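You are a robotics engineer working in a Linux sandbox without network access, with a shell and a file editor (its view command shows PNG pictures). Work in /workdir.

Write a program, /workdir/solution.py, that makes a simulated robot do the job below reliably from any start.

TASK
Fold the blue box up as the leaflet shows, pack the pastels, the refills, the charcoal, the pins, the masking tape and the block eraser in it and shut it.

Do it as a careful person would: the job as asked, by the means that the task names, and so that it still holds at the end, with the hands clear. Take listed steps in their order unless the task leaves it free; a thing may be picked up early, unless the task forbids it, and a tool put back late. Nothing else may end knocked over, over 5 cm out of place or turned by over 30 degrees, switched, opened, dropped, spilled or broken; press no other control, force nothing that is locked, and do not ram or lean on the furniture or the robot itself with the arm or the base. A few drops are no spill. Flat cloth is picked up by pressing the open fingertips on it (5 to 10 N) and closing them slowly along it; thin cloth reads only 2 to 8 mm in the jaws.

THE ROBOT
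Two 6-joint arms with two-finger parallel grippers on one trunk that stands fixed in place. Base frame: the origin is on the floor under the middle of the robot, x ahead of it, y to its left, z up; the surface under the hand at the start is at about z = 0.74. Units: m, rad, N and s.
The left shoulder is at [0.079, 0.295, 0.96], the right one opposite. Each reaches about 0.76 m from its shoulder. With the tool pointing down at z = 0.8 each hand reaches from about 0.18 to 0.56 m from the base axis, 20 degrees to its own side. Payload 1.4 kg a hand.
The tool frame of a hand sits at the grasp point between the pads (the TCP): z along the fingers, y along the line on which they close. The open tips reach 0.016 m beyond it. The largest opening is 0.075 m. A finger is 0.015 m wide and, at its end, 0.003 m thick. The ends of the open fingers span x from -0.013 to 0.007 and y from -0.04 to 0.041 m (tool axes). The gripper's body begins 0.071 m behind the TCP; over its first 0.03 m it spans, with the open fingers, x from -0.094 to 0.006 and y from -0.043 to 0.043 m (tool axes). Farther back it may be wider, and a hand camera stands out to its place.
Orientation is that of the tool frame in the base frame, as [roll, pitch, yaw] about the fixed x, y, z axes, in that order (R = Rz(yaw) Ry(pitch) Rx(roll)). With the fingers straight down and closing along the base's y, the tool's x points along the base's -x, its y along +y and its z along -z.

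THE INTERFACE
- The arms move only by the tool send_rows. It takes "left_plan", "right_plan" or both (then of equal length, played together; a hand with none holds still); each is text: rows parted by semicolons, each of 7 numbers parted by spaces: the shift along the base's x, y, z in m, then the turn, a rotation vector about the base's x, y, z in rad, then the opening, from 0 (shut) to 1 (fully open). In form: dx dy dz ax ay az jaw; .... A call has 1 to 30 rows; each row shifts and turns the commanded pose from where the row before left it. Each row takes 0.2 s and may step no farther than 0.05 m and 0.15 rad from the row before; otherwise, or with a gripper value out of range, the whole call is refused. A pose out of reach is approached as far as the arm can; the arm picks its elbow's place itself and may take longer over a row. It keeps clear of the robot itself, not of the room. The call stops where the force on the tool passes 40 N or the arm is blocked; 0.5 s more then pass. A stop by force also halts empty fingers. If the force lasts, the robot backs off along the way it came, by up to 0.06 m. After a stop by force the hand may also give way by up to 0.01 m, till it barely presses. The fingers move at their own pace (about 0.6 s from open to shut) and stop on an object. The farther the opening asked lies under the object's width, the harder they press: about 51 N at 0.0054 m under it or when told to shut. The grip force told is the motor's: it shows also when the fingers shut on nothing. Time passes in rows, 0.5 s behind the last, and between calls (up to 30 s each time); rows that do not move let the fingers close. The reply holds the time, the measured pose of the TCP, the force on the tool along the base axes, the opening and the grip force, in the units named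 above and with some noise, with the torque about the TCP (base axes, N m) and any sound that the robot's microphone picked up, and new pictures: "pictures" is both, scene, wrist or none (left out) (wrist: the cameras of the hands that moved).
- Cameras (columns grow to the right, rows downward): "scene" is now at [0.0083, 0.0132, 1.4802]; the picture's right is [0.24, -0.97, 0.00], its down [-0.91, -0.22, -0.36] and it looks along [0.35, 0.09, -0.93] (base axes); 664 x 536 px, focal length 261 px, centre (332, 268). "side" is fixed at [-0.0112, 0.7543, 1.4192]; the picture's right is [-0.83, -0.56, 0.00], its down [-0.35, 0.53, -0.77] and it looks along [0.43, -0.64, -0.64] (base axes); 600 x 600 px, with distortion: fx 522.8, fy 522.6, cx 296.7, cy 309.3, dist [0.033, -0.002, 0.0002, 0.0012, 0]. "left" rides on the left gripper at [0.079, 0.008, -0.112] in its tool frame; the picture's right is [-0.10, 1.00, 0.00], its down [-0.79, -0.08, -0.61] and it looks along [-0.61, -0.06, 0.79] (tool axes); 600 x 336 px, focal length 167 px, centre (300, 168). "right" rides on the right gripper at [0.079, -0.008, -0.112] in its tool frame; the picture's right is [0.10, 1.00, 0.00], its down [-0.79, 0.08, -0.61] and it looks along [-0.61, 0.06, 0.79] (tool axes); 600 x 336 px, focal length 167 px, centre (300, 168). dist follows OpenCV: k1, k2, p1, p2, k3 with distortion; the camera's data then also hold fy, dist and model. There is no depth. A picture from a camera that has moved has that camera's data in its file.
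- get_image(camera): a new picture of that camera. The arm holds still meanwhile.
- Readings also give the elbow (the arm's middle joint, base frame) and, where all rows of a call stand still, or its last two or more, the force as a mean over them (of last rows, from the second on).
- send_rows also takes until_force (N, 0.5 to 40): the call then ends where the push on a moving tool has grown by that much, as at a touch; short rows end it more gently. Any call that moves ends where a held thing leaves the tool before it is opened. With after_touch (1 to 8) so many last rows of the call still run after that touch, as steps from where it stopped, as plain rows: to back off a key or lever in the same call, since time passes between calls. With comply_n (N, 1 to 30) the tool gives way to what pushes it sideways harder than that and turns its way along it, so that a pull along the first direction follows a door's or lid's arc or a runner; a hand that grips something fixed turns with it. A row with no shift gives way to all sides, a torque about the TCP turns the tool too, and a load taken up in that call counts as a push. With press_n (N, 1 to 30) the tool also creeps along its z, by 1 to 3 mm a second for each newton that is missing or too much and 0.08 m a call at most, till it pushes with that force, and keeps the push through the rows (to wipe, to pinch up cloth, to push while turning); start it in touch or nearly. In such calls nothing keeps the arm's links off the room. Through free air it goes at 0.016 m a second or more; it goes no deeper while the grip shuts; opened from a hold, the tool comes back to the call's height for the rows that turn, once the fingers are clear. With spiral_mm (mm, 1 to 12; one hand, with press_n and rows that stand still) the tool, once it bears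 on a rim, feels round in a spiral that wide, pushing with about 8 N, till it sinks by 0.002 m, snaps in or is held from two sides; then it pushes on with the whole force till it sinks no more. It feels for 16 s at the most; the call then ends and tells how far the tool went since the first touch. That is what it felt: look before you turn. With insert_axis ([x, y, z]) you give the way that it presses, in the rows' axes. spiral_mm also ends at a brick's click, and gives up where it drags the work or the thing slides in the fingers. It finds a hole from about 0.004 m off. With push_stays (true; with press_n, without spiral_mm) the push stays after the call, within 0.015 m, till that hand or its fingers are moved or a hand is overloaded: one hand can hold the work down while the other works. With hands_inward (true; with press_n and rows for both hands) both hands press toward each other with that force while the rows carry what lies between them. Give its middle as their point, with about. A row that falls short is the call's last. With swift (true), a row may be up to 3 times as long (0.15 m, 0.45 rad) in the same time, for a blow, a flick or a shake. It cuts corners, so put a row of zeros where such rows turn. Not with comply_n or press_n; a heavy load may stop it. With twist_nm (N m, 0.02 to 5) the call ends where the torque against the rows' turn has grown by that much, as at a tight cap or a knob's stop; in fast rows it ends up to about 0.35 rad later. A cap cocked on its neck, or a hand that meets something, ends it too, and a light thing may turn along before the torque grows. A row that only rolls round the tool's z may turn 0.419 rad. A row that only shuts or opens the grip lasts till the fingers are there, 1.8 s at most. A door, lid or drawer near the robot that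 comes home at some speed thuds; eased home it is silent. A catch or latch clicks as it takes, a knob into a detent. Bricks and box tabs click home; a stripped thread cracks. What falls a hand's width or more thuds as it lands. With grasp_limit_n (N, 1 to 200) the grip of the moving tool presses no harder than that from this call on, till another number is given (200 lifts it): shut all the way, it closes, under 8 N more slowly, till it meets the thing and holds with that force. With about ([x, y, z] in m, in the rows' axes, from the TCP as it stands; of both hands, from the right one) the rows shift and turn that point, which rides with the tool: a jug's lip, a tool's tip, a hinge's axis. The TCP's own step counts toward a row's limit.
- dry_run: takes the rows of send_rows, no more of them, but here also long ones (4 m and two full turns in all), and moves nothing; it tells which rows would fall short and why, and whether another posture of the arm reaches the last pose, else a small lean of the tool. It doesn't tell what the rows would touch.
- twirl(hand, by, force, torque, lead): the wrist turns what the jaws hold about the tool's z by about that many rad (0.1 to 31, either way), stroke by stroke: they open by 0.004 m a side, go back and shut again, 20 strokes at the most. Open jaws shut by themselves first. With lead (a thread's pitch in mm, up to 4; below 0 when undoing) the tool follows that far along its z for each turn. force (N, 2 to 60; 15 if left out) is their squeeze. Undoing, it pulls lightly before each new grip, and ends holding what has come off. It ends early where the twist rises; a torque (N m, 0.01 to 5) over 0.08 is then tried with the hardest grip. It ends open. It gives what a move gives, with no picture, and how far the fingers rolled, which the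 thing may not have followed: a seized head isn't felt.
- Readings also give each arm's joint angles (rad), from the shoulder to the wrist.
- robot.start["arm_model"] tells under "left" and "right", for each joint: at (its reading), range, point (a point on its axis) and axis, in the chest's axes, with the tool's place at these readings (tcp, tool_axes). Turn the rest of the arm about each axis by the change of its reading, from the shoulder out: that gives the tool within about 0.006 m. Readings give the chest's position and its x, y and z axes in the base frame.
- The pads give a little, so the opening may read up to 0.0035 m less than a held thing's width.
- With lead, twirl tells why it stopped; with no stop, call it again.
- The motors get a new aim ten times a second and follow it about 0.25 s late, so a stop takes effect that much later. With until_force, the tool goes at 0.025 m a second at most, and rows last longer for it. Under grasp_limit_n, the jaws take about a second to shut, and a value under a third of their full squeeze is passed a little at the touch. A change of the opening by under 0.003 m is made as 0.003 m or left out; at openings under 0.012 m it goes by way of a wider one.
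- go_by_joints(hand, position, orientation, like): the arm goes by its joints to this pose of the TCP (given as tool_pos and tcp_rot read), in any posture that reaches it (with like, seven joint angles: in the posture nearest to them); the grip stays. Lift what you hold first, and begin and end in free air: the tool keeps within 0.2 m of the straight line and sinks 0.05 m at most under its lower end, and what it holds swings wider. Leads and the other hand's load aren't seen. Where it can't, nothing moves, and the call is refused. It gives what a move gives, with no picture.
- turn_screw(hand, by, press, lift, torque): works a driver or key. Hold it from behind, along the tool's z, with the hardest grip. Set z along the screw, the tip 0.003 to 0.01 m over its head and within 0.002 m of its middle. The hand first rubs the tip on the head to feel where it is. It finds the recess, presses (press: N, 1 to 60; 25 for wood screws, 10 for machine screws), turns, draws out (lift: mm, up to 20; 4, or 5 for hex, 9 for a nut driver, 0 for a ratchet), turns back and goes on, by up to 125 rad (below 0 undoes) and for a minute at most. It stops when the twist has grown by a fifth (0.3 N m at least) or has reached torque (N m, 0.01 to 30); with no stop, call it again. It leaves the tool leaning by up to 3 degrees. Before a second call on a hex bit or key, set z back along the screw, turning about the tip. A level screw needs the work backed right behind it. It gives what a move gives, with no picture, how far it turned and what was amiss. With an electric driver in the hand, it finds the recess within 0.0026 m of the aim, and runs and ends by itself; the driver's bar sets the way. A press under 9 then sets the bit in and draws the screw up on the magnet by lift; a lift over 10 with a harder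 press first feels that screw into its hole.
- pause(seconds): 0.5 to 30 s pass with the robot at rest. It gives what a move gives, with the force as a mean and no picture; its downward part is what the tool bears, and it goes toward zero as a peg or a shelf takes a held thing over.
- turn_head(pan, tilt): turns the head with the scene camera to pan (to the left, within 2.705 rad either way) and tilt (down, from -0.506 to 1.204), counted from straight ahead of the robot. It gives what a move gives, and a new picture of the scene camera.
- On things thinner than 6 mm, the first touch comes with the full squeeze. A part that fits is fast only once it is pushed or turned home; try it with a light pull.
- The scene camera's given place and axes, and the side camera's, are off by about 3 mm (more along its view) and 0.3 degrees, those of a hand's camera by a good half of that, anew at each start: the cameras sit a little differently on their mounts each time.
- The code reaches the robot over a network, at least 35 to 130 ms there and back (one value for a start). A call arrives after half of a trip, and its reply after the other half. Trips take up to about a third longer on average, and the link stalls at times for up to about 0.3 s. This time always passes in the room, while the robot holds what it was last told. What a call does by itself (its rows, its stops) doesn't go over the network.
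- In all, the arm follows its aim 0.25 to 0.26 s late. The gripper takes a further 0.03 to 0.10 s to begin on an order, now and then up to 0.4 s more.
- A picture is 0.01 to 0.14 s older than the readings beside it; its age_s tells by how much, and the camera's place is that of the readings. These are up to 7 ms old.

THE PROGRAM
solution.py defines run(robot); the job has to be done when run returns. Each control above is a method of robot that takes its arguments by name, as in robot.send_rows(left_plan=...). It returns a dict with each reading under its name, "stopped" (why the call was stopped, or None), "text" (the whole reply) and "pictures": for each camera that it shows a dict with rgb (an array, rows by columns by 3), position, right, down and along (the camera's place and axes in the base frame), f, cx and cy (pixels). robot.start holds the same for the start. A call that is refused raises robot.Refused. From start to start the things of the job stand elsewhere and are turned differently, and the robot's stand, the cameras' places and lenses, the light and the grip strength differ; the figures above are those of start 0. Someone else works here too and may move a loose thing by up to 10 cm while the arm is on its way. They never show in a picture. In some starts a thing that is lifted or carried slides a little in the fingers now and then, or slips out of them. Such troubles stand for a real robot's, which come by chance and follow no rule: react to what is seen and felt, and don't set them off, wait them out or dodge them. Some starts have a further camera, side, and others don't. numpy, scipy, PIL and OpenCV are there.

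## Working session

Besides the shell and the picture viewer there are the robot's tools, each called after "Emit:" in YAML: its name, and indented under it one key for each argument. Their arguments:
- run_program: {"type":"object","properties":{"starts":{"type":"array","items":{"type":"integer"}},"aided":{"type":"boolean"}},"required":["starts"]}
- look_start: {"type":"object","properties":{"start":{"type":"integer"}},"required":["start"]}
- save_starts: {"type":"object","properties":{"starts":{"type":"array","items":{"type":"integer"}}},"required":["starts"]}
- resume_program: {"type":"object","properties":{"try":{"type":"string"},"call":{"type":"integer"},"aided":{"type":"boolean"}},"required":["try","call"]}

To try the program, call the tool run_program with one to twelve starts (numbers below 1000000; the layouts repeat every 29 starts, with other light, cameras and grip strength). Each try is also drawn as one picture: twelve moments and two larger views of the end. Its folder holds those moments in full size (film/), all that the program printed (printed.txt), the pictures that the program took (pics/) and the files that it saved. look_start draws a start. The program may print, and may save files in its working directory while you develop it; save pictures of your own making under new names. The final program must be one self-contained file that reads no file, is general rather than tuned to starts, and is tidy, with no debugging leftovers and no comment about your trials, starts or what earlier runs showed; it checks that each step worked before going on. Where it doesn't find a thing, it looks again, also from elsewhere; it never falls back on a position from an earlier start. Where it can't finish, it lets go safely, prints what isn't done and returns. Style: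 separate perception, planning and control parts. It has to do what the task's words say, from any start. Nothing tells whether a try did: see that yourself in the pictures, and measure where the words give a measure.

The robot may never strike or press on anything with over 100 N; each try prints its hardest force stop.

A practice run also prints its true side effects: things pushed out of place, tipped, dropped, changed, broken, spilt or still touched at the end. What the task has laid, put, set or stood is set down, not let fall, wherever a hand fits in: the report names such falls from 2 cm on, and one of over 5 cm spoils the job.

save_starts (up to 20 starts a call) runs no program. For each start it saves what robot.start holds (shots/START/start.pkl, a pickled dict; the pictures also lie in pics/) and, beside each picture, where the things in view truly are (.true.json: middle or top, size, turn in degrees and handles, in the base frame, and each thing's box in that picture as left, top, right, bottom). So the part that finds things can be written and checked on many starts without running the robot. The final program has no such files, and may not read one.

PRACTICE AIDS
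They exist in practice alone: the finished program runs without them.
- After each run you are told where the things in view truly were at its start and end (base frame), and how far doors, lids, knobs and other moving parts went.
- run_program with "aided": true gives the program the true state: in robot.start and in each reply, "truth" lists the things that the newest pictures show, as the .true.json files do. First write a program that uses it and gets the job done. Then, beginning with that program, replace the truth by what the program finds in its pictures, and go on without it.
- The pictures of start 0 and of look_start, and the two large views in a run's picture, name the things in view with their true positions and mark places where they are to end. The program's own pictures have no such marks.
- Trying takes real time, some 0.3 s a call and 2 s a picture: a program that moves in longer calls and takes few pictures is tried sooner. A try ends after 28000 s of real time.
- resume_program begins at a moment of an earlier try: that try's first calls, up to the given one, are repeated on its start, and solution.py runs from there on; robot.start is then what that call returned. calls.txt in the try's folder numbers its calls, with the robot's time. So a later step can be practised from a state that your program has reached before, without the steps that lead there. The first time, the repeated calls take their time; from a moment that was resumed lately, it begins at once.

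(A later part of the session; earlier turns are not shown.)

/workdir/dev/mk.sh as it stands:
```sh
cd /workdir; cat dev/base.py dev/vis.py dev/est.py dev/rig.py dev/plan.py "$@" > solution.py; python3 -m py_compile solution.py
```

View /workdir/tmp/a.png

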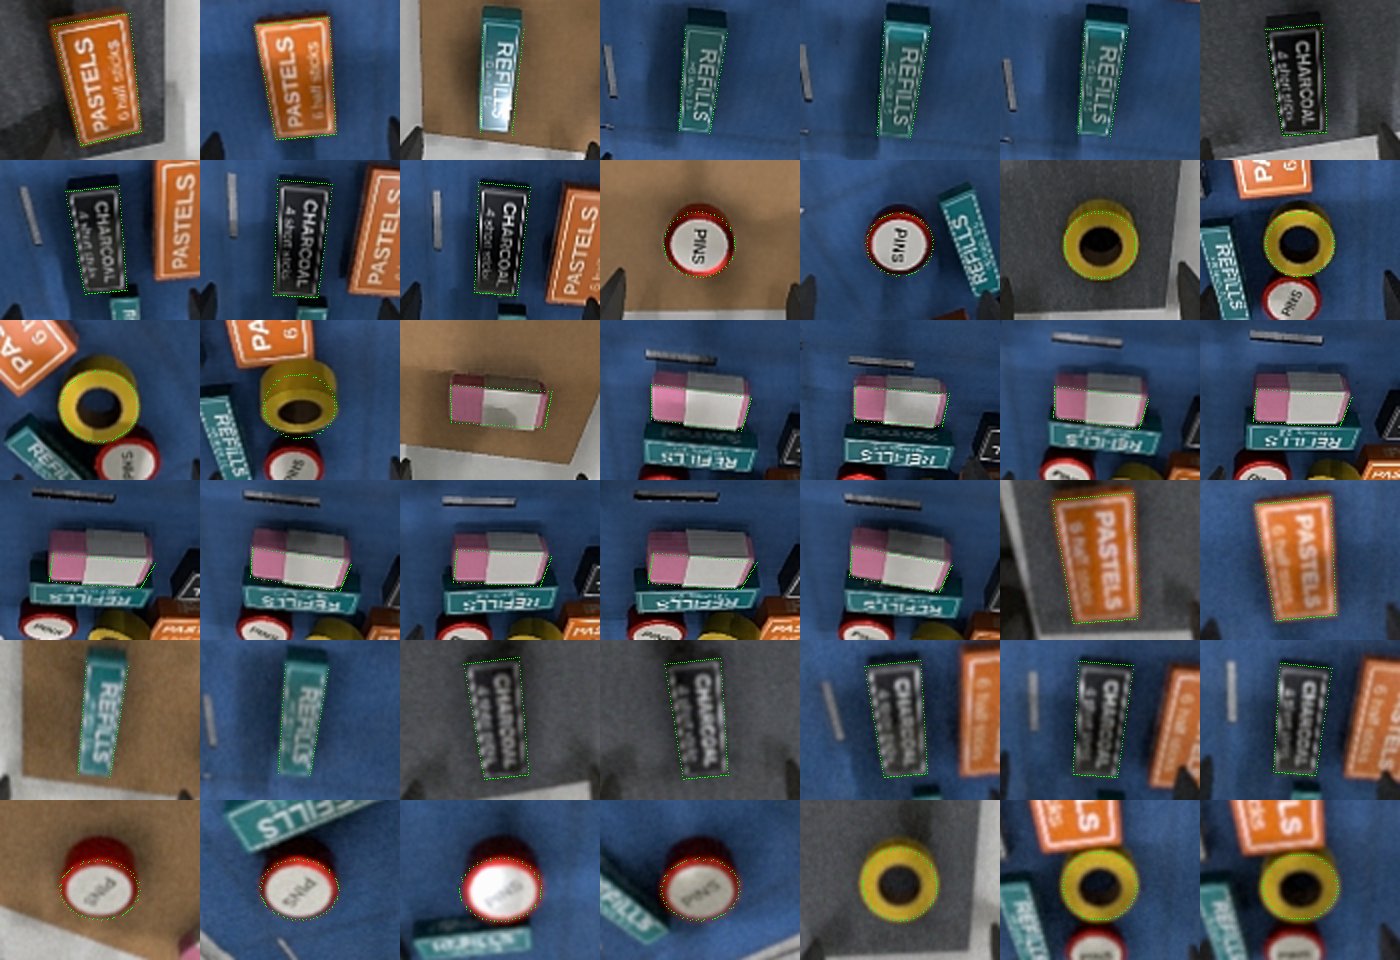

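Emit:
run_program:
  starts: [29,30,31,33,43,54]
  aided: true

```text
start 29: the program ran to its end; ended at 220 s after 115 calls; force stops 0; side effects: none; picture: runs/082_start29/film.png
truly, at the start (base frame, m): blue box middle [0.448, -0.008, 0.741], turned 14.0 degrees; pastels middle [0.371, 0.411, 0.753], turned -77.0 degrees; blue box inside top [0.448, -0.006, 0.743], turned 14.0 degrees; refills middle [0.54, -0.274, 0.753], turned 94.0 degrees; charcoal middle [0.455, 0.424, 0.753], turned -87.0 degrees; pins middle [0.455, -0.274, 0.753], turned 84.0 degrees; masking tape middle [0.539, 0.437, 0.754], turned -78.0 degrees; block eraser middle [0.37, -0.273, 0.753], turned 93.0 degrees; blue box left side middle [0.331, -0.037, 0.741], turned to 0.0 degrees (shut 90.0, open 0.0); blue box left front ear middle [0.356, -0.134, 0.741], turned to -0.0 degrees (shut 90.0, open 0.0); blue box left lid wing middle [0.295, 0.153, 0.741], turned to 0.0 degrees (shut 90.0, open 0.0); blue box front wall middle [0.472, -0.103, 0.741], turned to -0.0 degrees (shut 90.0, open 0.0); blue box left back ear middle [0.308, 0.057, 0.741], turned to 0.0 degrees (shut 90.0, open 0.0); blue box wall top middle [0.478, -0.129, 0.741], turned to -0.0 degrees (shut 90.0, open 0.0); blue box inner wall middle [0.485, -0.155, 0.741], turned to -0.0 degrees (shut 90.0, open 0.0); blue box lid middle [0.402, 0.177, 0.741], turned to 0.0 degrees (shut 90.0, open 0.0)
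truly, at the end (base frame, m): blue box middle [0.448, -0.008, 0.741], turned 14.0 degrees; pastels middle [0.397, 0.007, 0.751], turned 14.0 degrees; blue box inside top [0.448, -0.006, 0.743], turned 14.0 degrees; refills middle [0.491, -0.014, 0.751], turned 14.0 degrees; charcoal middle [0.411, -0.043, 0.751], turned 14.0 degrees; pins middle [0.502, 0.03, 0.751], turned 157.0 degrees; masking tape middle [0.455, 0.03, 0.752], turned -63.0 degrees; block eraser middle [0.5, -0.037, 0.751], turned 11.0 degrees; felt pad middle [0.455, 0.424, 0.742], turned -81.0 degrees; blue box lid flap middle [0.381, 0.262, 0.741], turned to -0.0 degrees (shut 90.0, open 0.0); cork pad middle [0.455, -0.274, 0.742], turned 90.0 degrees; blue box left lid wing middle [0.295, 0.153, 0.741], turned to 0.0 degrees (shut 90.0, open 0.0); blue box lid middle [0.402, 0.177, 0.741], turned to -0.0 degrees (shut 90.0, open 0.0); blue box left front ear middle [0.356, -0.134, 0.742], turned to 0.0 degrees (shut 90.0, open 0.0); blue box right lid wing middle [0.508, 0.206, 0.741], turned to 0.0 degrees (shut 90.0, open 0.0); blue box inner wall middle [0.485, -0.155, 0.742], turned to -0.0 degrees (shut 90.0, open 0.0)
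truly, parts that move: blue box left side turns from 90 (shut) to 0 (open) degrees: 0 at the start, 0 to 0 on the way, 0 at the end; blue box left front ear turns from 90 (shut) to 0 (open) degrees: -0 at the start, -0 to -0 on the way, 0 at the end; blue box left lid wing turns from 90 (shut) to 0 (open) degrees: 0 at the start, 0 to 0 on the way, 0 at the end; blue box front wall turns from 90 (shut) to 0 (open) degrees: -0 at the start, -0 to -0 on the way, 0 at the end; blue box left back ear turns from 90 (shut) to 0 (open) degrees: 0 at the start, 0 to 0 on the way, 0 at the end; blue box wall top turns from 90 (shut) to 0 (open) degrees: -0 at the start, -0 to -0 on the way, -0 at the end; blue box inner wall turns from 90 (shut) to 0 (open) degrees: -0 at the start, -0 to -0 on the way, -0 at the end; blue box lid turns from 90 (shut) to 0 (open) degrees: 0 at the start, 0 to 0 on the way, -0 at the end
| 11@12 pas:+3-1 y0 | 12@30 ref:-0-0 y0 | 13@46 cha:+0+2 y0 | 14@64 pin:-0+0 y0 | 15@82 mas:+2+0 y0 | 16@98 blo:+2+1 y4 | END@114 t=220 cpu=27

start 30: the program ran to its end; ended at 242 s after 140 calls; force stops 0; side effects: none; picture: runs/082_start30/film.png
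truly, at the start (base frame, m): blue box middle [0.463, -0.062, 0.741], turned 42.0 degrees; pastels middle [0.514, 0.29, 0.753], turned 92.0 degrees; blue box inside top [0.462, -0.06, 0.743], turned 42.0 degrees; refills middle [0.359, -0.353, 0.753], turned 174.0 degrees; charcoal middle [0.429, 0.293, 0.753], turned 82.0 degrees; pins middle [0.344, -0.437, 0.753], turned 164.0 degrees; masking tape middle [0.344, 0.295, 0.754], turned 91.0 degrees; block eraser middle [0.329, -0.52, 0.753], turned 173.0 degrees; cork pad middle [0.344, -0.437, 0.742], turned 170.0 degrees; felt pad middle [0.429, 0.293, 0.742], turned 88.0 degrees; blue box right lid wing middle [0.417, 0.156, 0.741], turned to 0.0 degrees (shut 90.0, open 0.0); blue box lid flap middle [0.279, 0.147, 0.741], turned to 0.0 degrees (shut 90.0, open 0.0); blue box left front ear middle [0.44, -0.216, 0.741], turned to -0.0 degrees (shut 90.0, open 0.0); rocker button middle [0.58, -0.53, 0.748], turned -90.0 degrees; square button middle [0.58, -0.585, 0.748], turned -90.0 degrees
truly, at the end (base frame, m): blue box middle [0.404, -0.084, 0.741], turned 19.0 degrees; pastels middle [0.349, -0.074, 0.751], turned 19.0 degrees; blue box inside top [0.404, -0.082, 0.743], turned 19.0 degrees; refills middle [0.448, -0.087, 0.751], turned -161.0 degrees; charcoal middle [0.373, -0.121, 0.751], turned 19.0 degrees; pins middle [0.457, -0.037, 0.751], turned -115.0 degrees; masking tape middle [0.406, -0.043, 0.752], turned 109.0 degrees; block eraser middle [0.458, -0.115, 0.751], turned -163.0 degrees; cork pad middle [0.344, -0.436, 0.742], turned 170.0 degrees; felt pad middle [0.429, 0.293, 0.742], turned 88.0 degrees; blue box left front ear middle [0.323, -0.217, 0.742], turned to 0.1 degrees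 (shut 90.0, open 0.0); blue box lid flap middle [0.315, 0.18, 0.742], turned to 0.1 degrees (shut 90.0, open 0.0); blue box inner wall middle [0.453, -0.227, 0.742], turned to 0.0 degrees (shut 90.0, open 0.0); blue box wall top middle [0.445, -0.202, 0.742], turned to 0.3 degrees (shut 90.0, open 0.0); blue box front wall middle [0.436, -0.176, 0.742], turned to 0.0 degrees (shut 90.0, open 0.0); rocker button middle [0.58, -0.53, 0.748], turned -90.0 degrees
truly, parts that move: blue box right lid wing turns from 90 (shut) to 0 (open) degrees: 0 at the start, 0 to 0.2 on the way, 0.2 at the end; blue box lid flap turns from 90 (shut) to 0 (open) degrees: 0 at the start, 0 to 0.1 on the way, 0.1 at the end; blue box left front ear turns from 90 (shut) to 0 (open) degrees: -0 at the start, -0 to 0.1 on the way, 0.1 at the end; blue box left side turns from 90 (shut) to 0 (open) degrees: 0 at the start, 0 to 0.2 on the way, 0.2 at the end; blue box front wall turns from 90 (shut) to 0 (open) degrees: -0 at the start, -0 to -0 on the way, 0 at the end; blue box wall top turns from 90 (shut) to 0 (open) degrees: -0 at the start, -0 to 0.3 on the way, 0.3 at the end; blue box lid turns from 90 (shut) to 0 (open) degrees: -0 at the start, -0 to -0 on the way, -0 at the end; blue box inner wall turns from 90 (shut) to 0 (open) degrees: -0 at the start, -0 to -0 on the way, 0 at the end
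| 11@12 pas:-2-0 y1 | 12@43 ref:-1-1 y1 | 13@61 cha:+5+3 y0 | 14@78 [Trouble no sign of the pins] pin:+4+3 y0 | 15@102 mas:+1+3 y0 | 16@119 blo:-2-5 y4 | END@139 t=242 cpu=28

start 31: the program ran to its end; ended at 305 s after 173 calls; force stops 0; side effects: none; picture: runs/082_start31/film.png
truly, at the start (base frame, m): blue box middle [0.443, -0.15, 0.741], turned 36.0 degrees; pastels middle [0.52, 0.209, 0.753], turned 96.0 degrees; blue box inside top [0.442, -0.148, 0.743], turned 36.0 degrees; refills middle [0.479, -0.407, 0.753], turned -174.0 degrees; charcoal middle [0.435, 0.207, 0.753], turned 86.0 degrees; pins middle [0.481, -0.492, 0.753], turned 176.0 degrees; masking tape middle [0.35, 0.204, 0.754], turned 95.0 degrees; block eraser middle [0.484, -0.577, 0.753], turned -175.0 degrees; blue box lid flap middle [0.278, 0.075, 0.741], turned to 0.0 degrees (shut 90.0, open 0.0); blue box lid middle [0.33, 0.004, 0.741], turned to -0.0 degrees (shut 90.0, open 0.0); blue box left lid wing middle [0.24, -0.058, 0.741], turned to 0.0 degrees (shut 90.0, open 0.0); blue box right lid wing middle [0.417, 0.071, 0.741], turned to 0.0 degrees (shut 90.0, open 0.0); blue box back wall middle [0.385, -0.071, 0.741], turned to -0.0 degrees (shut 90.0, open 0.0); blue box left back ear middle [0.288, -0.142, 0.741], turned to 0.0 degrees (shut 90.0, open 0.0); blue box right back ear middle [0.482, 0.0, 0.741], turned to 0.0 degrees (shut 90.0, open 0.0); felt pad middle [0.435, 0.207, 0.742], turned 92.0 degrees
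truly, at the end (base frame, m): blue box middle [0.377, -0.17, 0.741], turned 10.0 degrees; pastels middle [0.325, -0.153, 0.751], turned -169.0 degrees; blue box inside top [0.376, -0.169, 0.743], turned 10.0 degrees; refills middle [0.42, -0.18, 0.751], turned -169.0 degrees; charcoal middle [0.338, -0.204, 0.751], turned 10.0 degrees; pins middle [0.434, -0.136, 0.751], turned -114.0 degrees; masking tape middle [0.384, -0.132, 0.752], turned 80.0 degrees; block eraser middle [0.427, -0.208, 0.751], turned 11.0 degrees; blue box left front ear middle [0.276, -0.29, 0.742], turned to 0.1 degrees (shut 90.0, open 0.0); blue box inner wall middle [0.404, -0.319, 0.742], turned to 0.0 degrees (shut 90.0, open 0.0); blue box wall top middle [0.399, -0.293, 0.742], turned to 0.3 degrees (shut 90.0, open 0.0); cork pad middle [0.482, -0.492, 0.742], turned -178.0 degrees; blue box front wall middle [0.394, -0.267, 0.742], turned to 0.1 degrees (shut 90.0, open 0.0); blue box left side middle [0.258, -0.192, 0.742], turned to 0.0 degrees (shut 90.0, open 0.0); felt pad middle [0.435, 0.207, 0.742], turned 92.0 degrees; blue box right front ear middle [0.513, -0.247, 0.742], turned to 0.1 degrees (shut 90.0, open 0.0)
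truly, parts that move: blue box lid flap turns from 90 (shut) to 0 (open) degrees: 0 at the start, 0 to 0.1 on the way, 0.1 at the end; blue box lid turns from 90 (shut) to 0 (open) degrees: -0 at the start, -0 to -0 on the way, -0 at the end; blue box left lid wing turns from 90 (shut) to 0 (open) degrees: 0 at the start, 0 to 0.1 on the way, 0.1 at the end; blue box right lid wing turns from 90 (shut) to 0 (open) degrees: 0 at the start, 0 to 0.2 on the way, 0.2 at the end; blue box back wall turns from 90 (shut) to 0 (open) degrees: -0 at the start, -0 to -0 on the way, 0 at the end; blue box left back ear turns from 90 (shut) to 0 (open) degrees: 0 at the start, 0 to 0 on the way, 0 at the end; blue box right back ear turns from 90 (shut) to 0 (open) degrees: 0 at the start, 0 to 0 on the way, 0 at the end; blue box left front ear turns from 90 (shut) to 0 (open) degrees: -0 at the start, -0 to 0.1 on the way, 0.1 at the end
| 11@12 pas:-3-0 y0 | 12@66 ref:-0-1 y0 | 13@85 cha:+2+2 y0 | 14@103 pin:+2-0 y0 | 15@122 mas:+8-1 y0 mas:-1+1 y0 | 16@155 blo:+1-0 y2 | END@172 t=305 cpu=29

start 33: the program ran to its end; ended at 134 s after 67 calls; force stops 0; side effects: none; picture: runs/082_start33/film.png
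truly, at the start (base frame, m): blue box middle [0.455, -0.202, 0.741], turned -13.0 degrees; pastels middle [0.333, 0.23, 0.753], turned -92.0 degrees; blue box inside top [0.455, -0.2, 0.743], turned -13.0 degrees; refills middle [0.463, -0.474, 0.753], turned -85.0 degrees; charcoal middle [0.417, 0.222, 0.753], turned -102.0 degrees; pins middle [0.548, -0.472, 0.753], turned -95.0 degrees; masking tape middle [0.502, 0.214, 0.754], turned -93.0 degrees; block eraser middle [0.633, -0.47, 0.753], turned -86.0 degrees; blue box left lid wing middle [0.392, 0.011, 0.741], turned to 0.0 degrees (shut 90.0, open 0.0); blue box left back ear middle [0.36, -0.08, 0.741], turned to 0.0 degrees (shut 90.0, open 0.0); felt pad middle [0.417, 0.222, 0.742], turned -96.0 degrees; blue box lid middle [0.498, -0.017, 0.741], turned to 0.0 degrees (shut 90.0, open 0.0); blue box left side middle [0.338, -0.175, 0.741], turned to 0.0 degrees (shut 90.0, open 0.0); blue box lid flap middle [0.518, 0.069, 0.741], turned to 0.0 degrees (shut 90.0, open 0.0); blue box back wall middle [0.477, -0.107, 0.741], turned to -0.0 degrees (shut 90.0, open 0.0); blue box left front ear middle [0.315, -0.272, 0.741], turned to -0.0 degrees (shut 90.0, open 0.0)
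truly, at the end (base frame, m): blue box middle [0.455, -0.202, 0.741], turned -13.0 degrees; pastels middle [0.413, -0.165, 0.751], turned 167.0 degrees; blue box inside top [0.455, -0.2, 0.743], turned -13.0 degrees; refills middle [0.489, -0.228, 0.753], turned -13.0 degrees; charcoal middle [0.417, 0.222, 0.753], turned -102.0 degrees; pins middle [0.548, -0.472, 0.753], turned -95.0 degrees; masking tape middle [0.502, 0.214, 0.754], turned -93.0 degrees; block eraser middle [0.633, -0.47, 0.753], turned -86.0 degrees; blue box left front ear middle [0.315, -0.272, 0.742], turned to -0.0 degrees (shut 90.0, open 0.0); blue box inner wall middle [0.421, -0.349, 0.742], turned to -0.0 degrees (shut 90.0, open 0.0); blue box wall top middle [0.427, -0.323, 0.742], turned to -0.0 degrees (shut 90.0, open 0.0); blue box front wall middle [0.433, -0.297, 0.742], turned to 0.0 degrees (shut 90.0, open 0.0); felt pad middle [0.417, 0.222, 0.742], turned -96.0 degrees; blue box left side middle [0.338, -0.175, 0.741], turned to 0.0 degrees (shut 90.0, open 0.0); cork pad middle [0.548, -0.472, 0.742], turned -89.0 degrees; blue box right front ear middle [0.549, -0.326, 0.742], turned to 0.0 degrees (shut 90.0, open 0.0)
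truly, parts that move: blue box left lid wing turns from 90 (shut) to 0 (open) degrees: 0 at the start, 0 to 0 on the way, 0 at the end; blue box left back ear turns from 90 (shut) to 0 (open) degrees: 0 at the start, 0 to 0 on the way, 0 at the end; blue box lid turns from 90 (shut) to 0 (open) degrees: 0 at the start, 0 to 0 on the way, -0 at the end; blue box left side turns from 90 (shut) to 0 (open) degrees: 0 at the start, 0 to 0 on the way, 0 at the end; blue box lid flap turns from 90 (shut) to 0 (open) degrees: 0 at the start, 0 to 0 on the way, 0 at the end; blue box back wall turns from 90 (shut) to 0 (open) degrees: -0 at the start, -0 to -0 on the way, 0 at the end; blue box left front ear turns from 90 (shut) to 0 (open) degrees: -0 at the start, -0 to -0 on the way, -0 at the end; blue box inner wall turns from 90 (shut) to 0 (open) degrees: 0 at the start, 0 to 0 on the way, -0 at the end
| 11@12 pas:-0+2 y1 | 12@30 [Trouble the fingers have no proper hold of the refills] [Trouble no sign of the refills] [Trouble no hand gets at the refills] [Trouble no hand gets at the refills] [Trouble no hand gets at the refills] [Trouble no hand gets at the refills] FAILED t=134 cpu=29

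start 43: the program ran to its end; ended at 190 s after 101 calls; force stops 0; side effects: none; picture: runs/082_start43/film.png
truly, at the start (base frame, m): blue box middle [0.481, 0.011, 0.741], turned 3.0 degrees; pastels middle [0.65, 0.408, 0.753], turned 94.0 degrees; blue box inside top [0.481, 0.012, 0.743], turned 3.0 degrees; refills middle [0.379, -0.25, 0.753], turned -91.0 degrees; charcoal middle [0.565, 0.409, 0.753], turned 84.0 degrees; pins middle [0.464, -0.258, 0.753], turned -101.0 degrees; masking tape middle [0.48, 0.41, 0.754], turned 93.0 degrees; block eraser middle [0.548, -0.266, 0.753], turned -92.0 degrees; blue box left front ear middle [0.367, -0.096, 0.741], turned to -0.0 degrees (shut 90.0, open 0.0); blue box left side middle [0.361, 0.004, 0.741], turned to 0.0 degrees (shut 90.0, open 0.0); blue box front wall middle [0.487, -0.087, 0.741], turned to -0.0 degrees (shut 90.0, open 0.0); blue box wall top middle [0.488, -0.114, 0.741], turned to -0.0 degrees (shut 90.0, open 0.0); blue box inner wall middle [0.49, -0.14, 0.741], turned to 0.0 degrees (shut 90.0, open 0.0); cork pad middle [0.464, -0.258, 0.742], turned -95.0 degrees; blue box left back ear middle [0.356, 0.101, 0.741], turned to 0.0 degrees (shut 90.0, open 0.0); blue box back wall middle [0.476, 0.108, 0.741], turned to -0.0 degrees (shut 90.0, open 0.0)
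truly, at the end (base frame, m): blue box middle [0.481, 0.011, 0.741], turned 3.0 degrees; pastels middle [0.433, 0.034, 0.751], turned -176.0 degrees; blue box inside top [0.481, 0.012, 0.743], turned 3.0 degrees; refills middle [0.523, -0.004, 0.751], turned 3.0 degrees; charcoal middle [0.436, -0.019, 0.751], turned 3.0 degrees; pins middle [0.464, -0.258, 0.753], turned -101.0 degrees; masking tape middle [0.483, 0.41, 0.754], turned 93.0 degrees; block eraser middle [0.548, -0.266, 0.753], turned -92.0 degrees; blue box lid flap middle [0.466, 0.289, 0.741], turned to -0.0 degrees (shut 90.0, open 0.0); blue box left lid wing middle [0.361, 0.197, 0.741], turned to 0.0 degrees (shut 90.0, open 0.0); cork pad middle [0.464, -0.258, 0.742], turned -95.0 degrees; felt pad middle [0.569, 0.409, 0.742], turned 90.0 degrees; blue box lid middle [0.471, 0.201, 0.741], turned to -0.0 degrees (shut 90.0, open 0.0); blue box left back ear middle [0.356, 0.101, 0.742], turned to 0.0 degrees (shut 90.0, open 0.0)
truly, parts that move: blue box left front ear turns from 90 (shut) to 0 (open) degrees: -0 at the start, -0 to -0 on the way, -0 at the end; blue box left side turns from 90 (shut) to 0 (open) degrees: 0 at the start, 0 to 0 on the way, 0 at the end; blue box front wall turns from 90 (shut) to 0 (open) degrees: -0 at the start, -0 to -0 on the way, 0 at the end; blue box wall top turns from 90 (shut) to 0 (open) degrees: -0 at the start, -0 to -0 on the way, -0 at the end; blue box inner wall turns from 90 (shut) to 0 (open) degrees: 0 at the start, 0 to 0 on the way, -0 at the end; blue box left back ear turns from 90 (shut) to 0 (open) degrees: 0 at the start, 0 to 0 on the way, 0 at the end; blue box back wall turns from 90 (shut) to 0 (open) degrees: -0 at the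 start, -0 to -0 on the way, 0 at the end; blue box lid flap turns from 90 (shut) to 0 (open) degrees: 0 at the start, 0 to 0 on the way, -0 at the end
| 11@12 pas:-0-1 y1 | 12@31 ref:+4+1 y1 | 13@47 cha:-3+0 y1 | 14@64 [Trouble no sign of the pins] [Trouble no sign of the pins] [Trouble no sign of the pins] [Trouble no sign of the pins] [Trouble no sign of the pins] [Trouble no sign of the pins] FAILED t=190 cpu=24

start 54: the program ran to its end; ended at 242 s after 131 calls; force stops 0; side effects: none; picture: runs/082_start54/film.png
truly, at the start (base frame, m): blue box middle [0.453, -0.115, 0.741], turned -3.0 degrees; pastels middle [0.511, 0.247, 0.753], turned -99.0 degrees; blue box inside top [0.453, -0.114, 0.743], turned -3.0 degrees; refills middle [0.317, -0.465, 0.753], turned -101.0 degrees; charcoal middle [0.594, 0.228, 0.753], turned -109.0 degrees; pins middle [0.4, -0.487, 0.753], turned -111.0 degrees; masking tape middle [0.677, 0.209, 0.754], turned -100.0 degrees; block eraser middle [0.482, -0.508, 0.753], turned -102.0 degrees; cork pad middle [0.4, -0.487, 0.742], turned -105.0 degrees; blue box lid flap middle [0.466, 0.163, 0.741], turned to 0.0 degrees (shut 90.0, open 0.0); rocker button middle [0.58, -0.58, 0.748], turned -90.0 degrees; square button middle [0.58, -0.635, 0.748], turned -90.0 degrees; blue box left lid wing middle [0.352, 0.082, 0.741], turned to 0.0 degrees (shut 90.0, open 0.0); handset back shell middle [0.553, -0.79, 0.75], turned -90.0 degrees; felt pad middle [0.594, 0.228, 0.742], turned -103.0 degrees; square button middle [0.63, -0.58, 0.748], turned -90.0 degrees
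truly, at the end (base frame, m): blue box middle [0.453, -0.115, 0.741], turned -3.0 degrees; pastels middle [0.407, -0.088, 0.751], turned -2.0 degrees; blue box inside top [0.453, -0.114, 0.743], turned -3.0 degrees; refills middle [0.493, -0.134, 0.751], turned -2.0 degrees; charcoal middle [0.407, -0.139, 0.751], turned 178.0 degrees; pins middle [0.517, -0.096, 0.751], turned -53.0 degrees; masking tape middle [0.469, -0.079, 0.752], turned -102.0 degrees; block eraser middle [0.494, -0.157, 0.751], turned 178.0 degrees; cork pad middle [0.4, -0.486, 0.742], turned -105.0 degrees; blue box left front ear middle [0.329, -0.21, 0.742], turned to 0.0 degrees (shut 90.0, open 0.0); blue box inner wall middle [0.447, -0.266, 0.742], turned to -0.0 degrees (shut 90.0, open 0.0); blue box wall top middle [0.448, -0.24, 0.742], turned to -0.0 degrees (shut 90.0, open 0.0); blue box front wall middle [0.449, -0.213, 0.741], turned to 0.0 degrees (shut 90.0, open 0.0); blue box left side middle [0.333, -0.11, 0.741], turned to 0.0 degrees (shut 90.0, open 0.0); rocker button middle [0.58, -0.58, 0.748], turned -90.0 degrees; blue box lid flap middle [0.466, 0.163, 0.741], turned to -0.0 degrees (shut 90.0, open 0.0)
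truly, parts that move: blue box lid flap turns from 90 (shut) to 0 (open) degrees: 0 at the start, 0 to 0 on the way, -0 at the end; blue box left lid wing turns from 90 (shut) to 0 (open) degrees: 0 at the start, 0 to 0 on the way, 0 at the end; blue box left front ear turns from 90 (shut) to 0 (open) degrees: -0 at the start, -0 to -0 on the way, 0 at the end; blue box inner wall turns from 90 (shut) to 0 (open) degrees: 0 at the start, 0 to 0 on the way, -0 at the end; blue box wall top turns from 90 (shut) to 0 (open) degrees: -0 at the start, -0 to -0 on the way, -0 at the end; blue box front wall turns from 90 (shut) to 0 (open) degrees: -0 at the start, -0 to -0 on the way, 0 at the end; blue box left side turns from 90 (shut) to 0 (open) degrees: 0 at the start, 0 to 0 on the way, 0 at the end; blue box lid turns from 90 (shut) to 0 (open) degrees: 0 at the start, 0 to 0 on the way, -0 at the end
| 11@12 pas:+8+0 y0 pas:-1-1 y0 | 12@44 ref:-1-1 y2 | 13@62 cha:+1+2 y0 | 14@80 pin:+0-2 y0 | 15@96 mas:+1+1 y0 | 16@112 blo:+1+2 y2 | END@130 t=242 cpu=28
```

```bash
cd /workdir && wc -l src/*.py && cat d2/mk.sh && cat d2/tr.sh && cat src/d_items.py
```

```text
   109 src/a_geometry.py
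   271 src/b_models.py
   586 src/c_perception.py
    79 src/d_items.py
   874 src/e_planning.py
   171 src/f_control.py
   236 src/g_workcell.py
   260 src/h_skills.py
   131 src/k_job.py
  2717 total
# mk.sh ["python settings"] : development build;  mk.sh final : the program itself
cd /workdir; python3 - "$1" <<'P'
import glob,sys
s='\n\n\n'.join(open(f).read().strip('\n') for f in sorted(glob.glob('src/[a-z]_*.py')))+'\n'
if sys.argv[1]!='final': s+=open('d2/hooks.py').read()+sys.argv[1]+'\n'
open('solution.py','w').write(s); compile(s,'solution.py','exec')
P
# tr.sh run from to [grep]
awk -v a=$2 -v b=$3 '{n=substr($1,2)+0} n>=a&&n<=b' /workdir/runs/$1/trace.txt | sed 's/  */ /g; s/_strip//; s/pinch_up/pi/; s/measure:[0-9]*/meas/; s/\.0\b//g' | grep -E "${4:-.}" | cut -c1-${W:-210}

# ---- the items -----------------------------------------------------------------------

ITEM_REACH = 54                                     # from the middle of a template to its border
VIVID = (2 * np.eye(3) - 1 / 3).astype(np.float32)  # makes hue count more than brightness
LEAST_LIKENESS = {"print": 0.3, "core": 0.2, "label": 0.6, "sleeve": 0.55}


def item_template(item, yaw, foot, sigma, step):
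    """An item on a map at the height of its top, where its foot shows shifted.

    For each pixel: what comes from the item, the share of the ground, and two weights: one for
    the match, one for the band that tells the ground's colour.
    """
    grid = np.mgrid[-ITEM_REACH:ITEM_REACH + 1, -ITEM_REACH:ITEM_REACH + 1].astype(np.float32)
    turn = about(Z, -yaw)[:2, :2].astype(np.float32)
    x, y = np.tensordot(turn, grid, 1)
    shifts = np.linspace(0, turn @ foot, 5)
    off = np.array([item.outside(x - dx, y - dy) for dx, dy in shifts])[..., None]
    top, whole = off[0], off.min(0)
    flank = 0.01 + 0.3 * item.paint(x - shifts[2, 0], np.full_like(y, item.size[1]))
    light = np.where(top < 0, item.paint(x, y), flank) * (whole < 0)
    light, share = np.split(blur(np.dstack([light, whole < 0]).astype(np.float32), sigma)[::step, ::step], [3], 2)
    weight = (0.85 * ramp(top, 2, -1) + 0.15 * ramp(whole, 8, 5))[::step, ::step]
    band = ramp(abs(whole - 5), 3, 1)[::step, ::step]
    return np.sqrt(light * share) @ VIVID, 1 - share, weight / weight.sum(), band / band.sum()


def weighed(image, kernel):
    """The weighted sums, channel by channel, for each place where the kernel fits in the image."""
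    layers = cv2.split(image)
    kernels = itertools.cycle(cv2.split(kernel.astype(np.float32)))
    return np.dstack([cv2.matchTemplate(layer, next(kernels), cv2.TM_CCORR) for layer in layers])


def likeness(seen, free, template):
    """For each place the share of the picture's variance that the item, on plain ground, accounts for."""
    light, clear, weight, band = template
    ground, power = weighed(seen, band), weighed(length(seen) ** 2, weight)[..., 0]
    bare = power + (ground * (ground * (weight * clear ** 2).sum() - 2 * weighed(seen, weight * clear))).sum(2)
    cross = (weighed(seen, weight * light) - ground * (weight * clear * light).sum((0, 1))).sum(2)
    own = (weight * light ** 2).sum()
    gain = np.clip(cross / own, 0.5, 1.4)
    misfit = bare - 2 * gain * cross + gain ** 2 * own
    variance = power - length(weighed(seen, weight)) ** 2
    return (variance - misfit) / (variance + 0.002) * ramp(weighed(free, weight)[..., 0], 0.4, 0.8)


def match_item(view, item, centre, level, reach, step, yaws):
    """(score, spot) of each fair match within reach of a centre."""
    height, soft = level + item.size[2], 1.5 + step / 2
    xs, ys = centre[:, None] + np.arange(-reach - ITEM_REACH, reach + ITEM_REACH + 1)
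    seen, free = (np.sqrt(blur(from_above(image ** 2, view.camera, xs, ys, height), soft)[::step, ::step])
                  for image in (view.colour, view.free))
    ray = np.r_[centre, height] - view.camera.pose[:3, 3]
    foot = ray[:2] * item.size[2] / (ray[2] - item.size[2])
    sigma = np.hypot(soft, 0.75 * length(ray) / view.camera.focal)
    yaws = [0] if item.round else yaws
    scores = np.array([likeness(seen @ VIVID, free, item_template(item, yaw, foot, sigma, step)) for yaw in yaws])
    best = scores.max(0)
    return [(best[row, column], frame(about(Z, yaws[scores[:, row, column].argmax()]),
                                      (*(centre + step * np.array([row, column]) - reach), level)))
            for row, column in np.argwhere((best == cv2.dilate(best, np.ones((9, 9)))) & (best > 0.05))]


def locate_item(view, item, ground, near=None):
    """The spot of an item, anywhere on the table or near an expected one; None if it doesn't show."""
    def worth(match):
        return match[0] - (0 if near is None else 0.15 * ramp(length(match[1][:2, 3] - near[:2, 3]), 15, 60))

    centres = lattice((340, 620), range(-560, 561, 280)) if near is None else [near[:2, 3]]
    rough = [match for centre in centres
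             for match in match_item(view, item, centre, TABLE + 4, 141, 3, range(0, 360, 12))]
    fine = [match for _, spot in sorted(rough, key=worth)[-4:]
            for match in match_item(view, item, spot[:2, 3], ground.level(spot[:2, 3]), 9, 1,
                                    heading(spot[:2, 0]) + lattice((0, 180), range(-8, 9, 2)).sum(1))]
    view.fits = fine
    return max((match for match in fine if match[0] > LEAST_LIKENESS[item.pattern]),
               key=worth, default=(0, None))[1]
```

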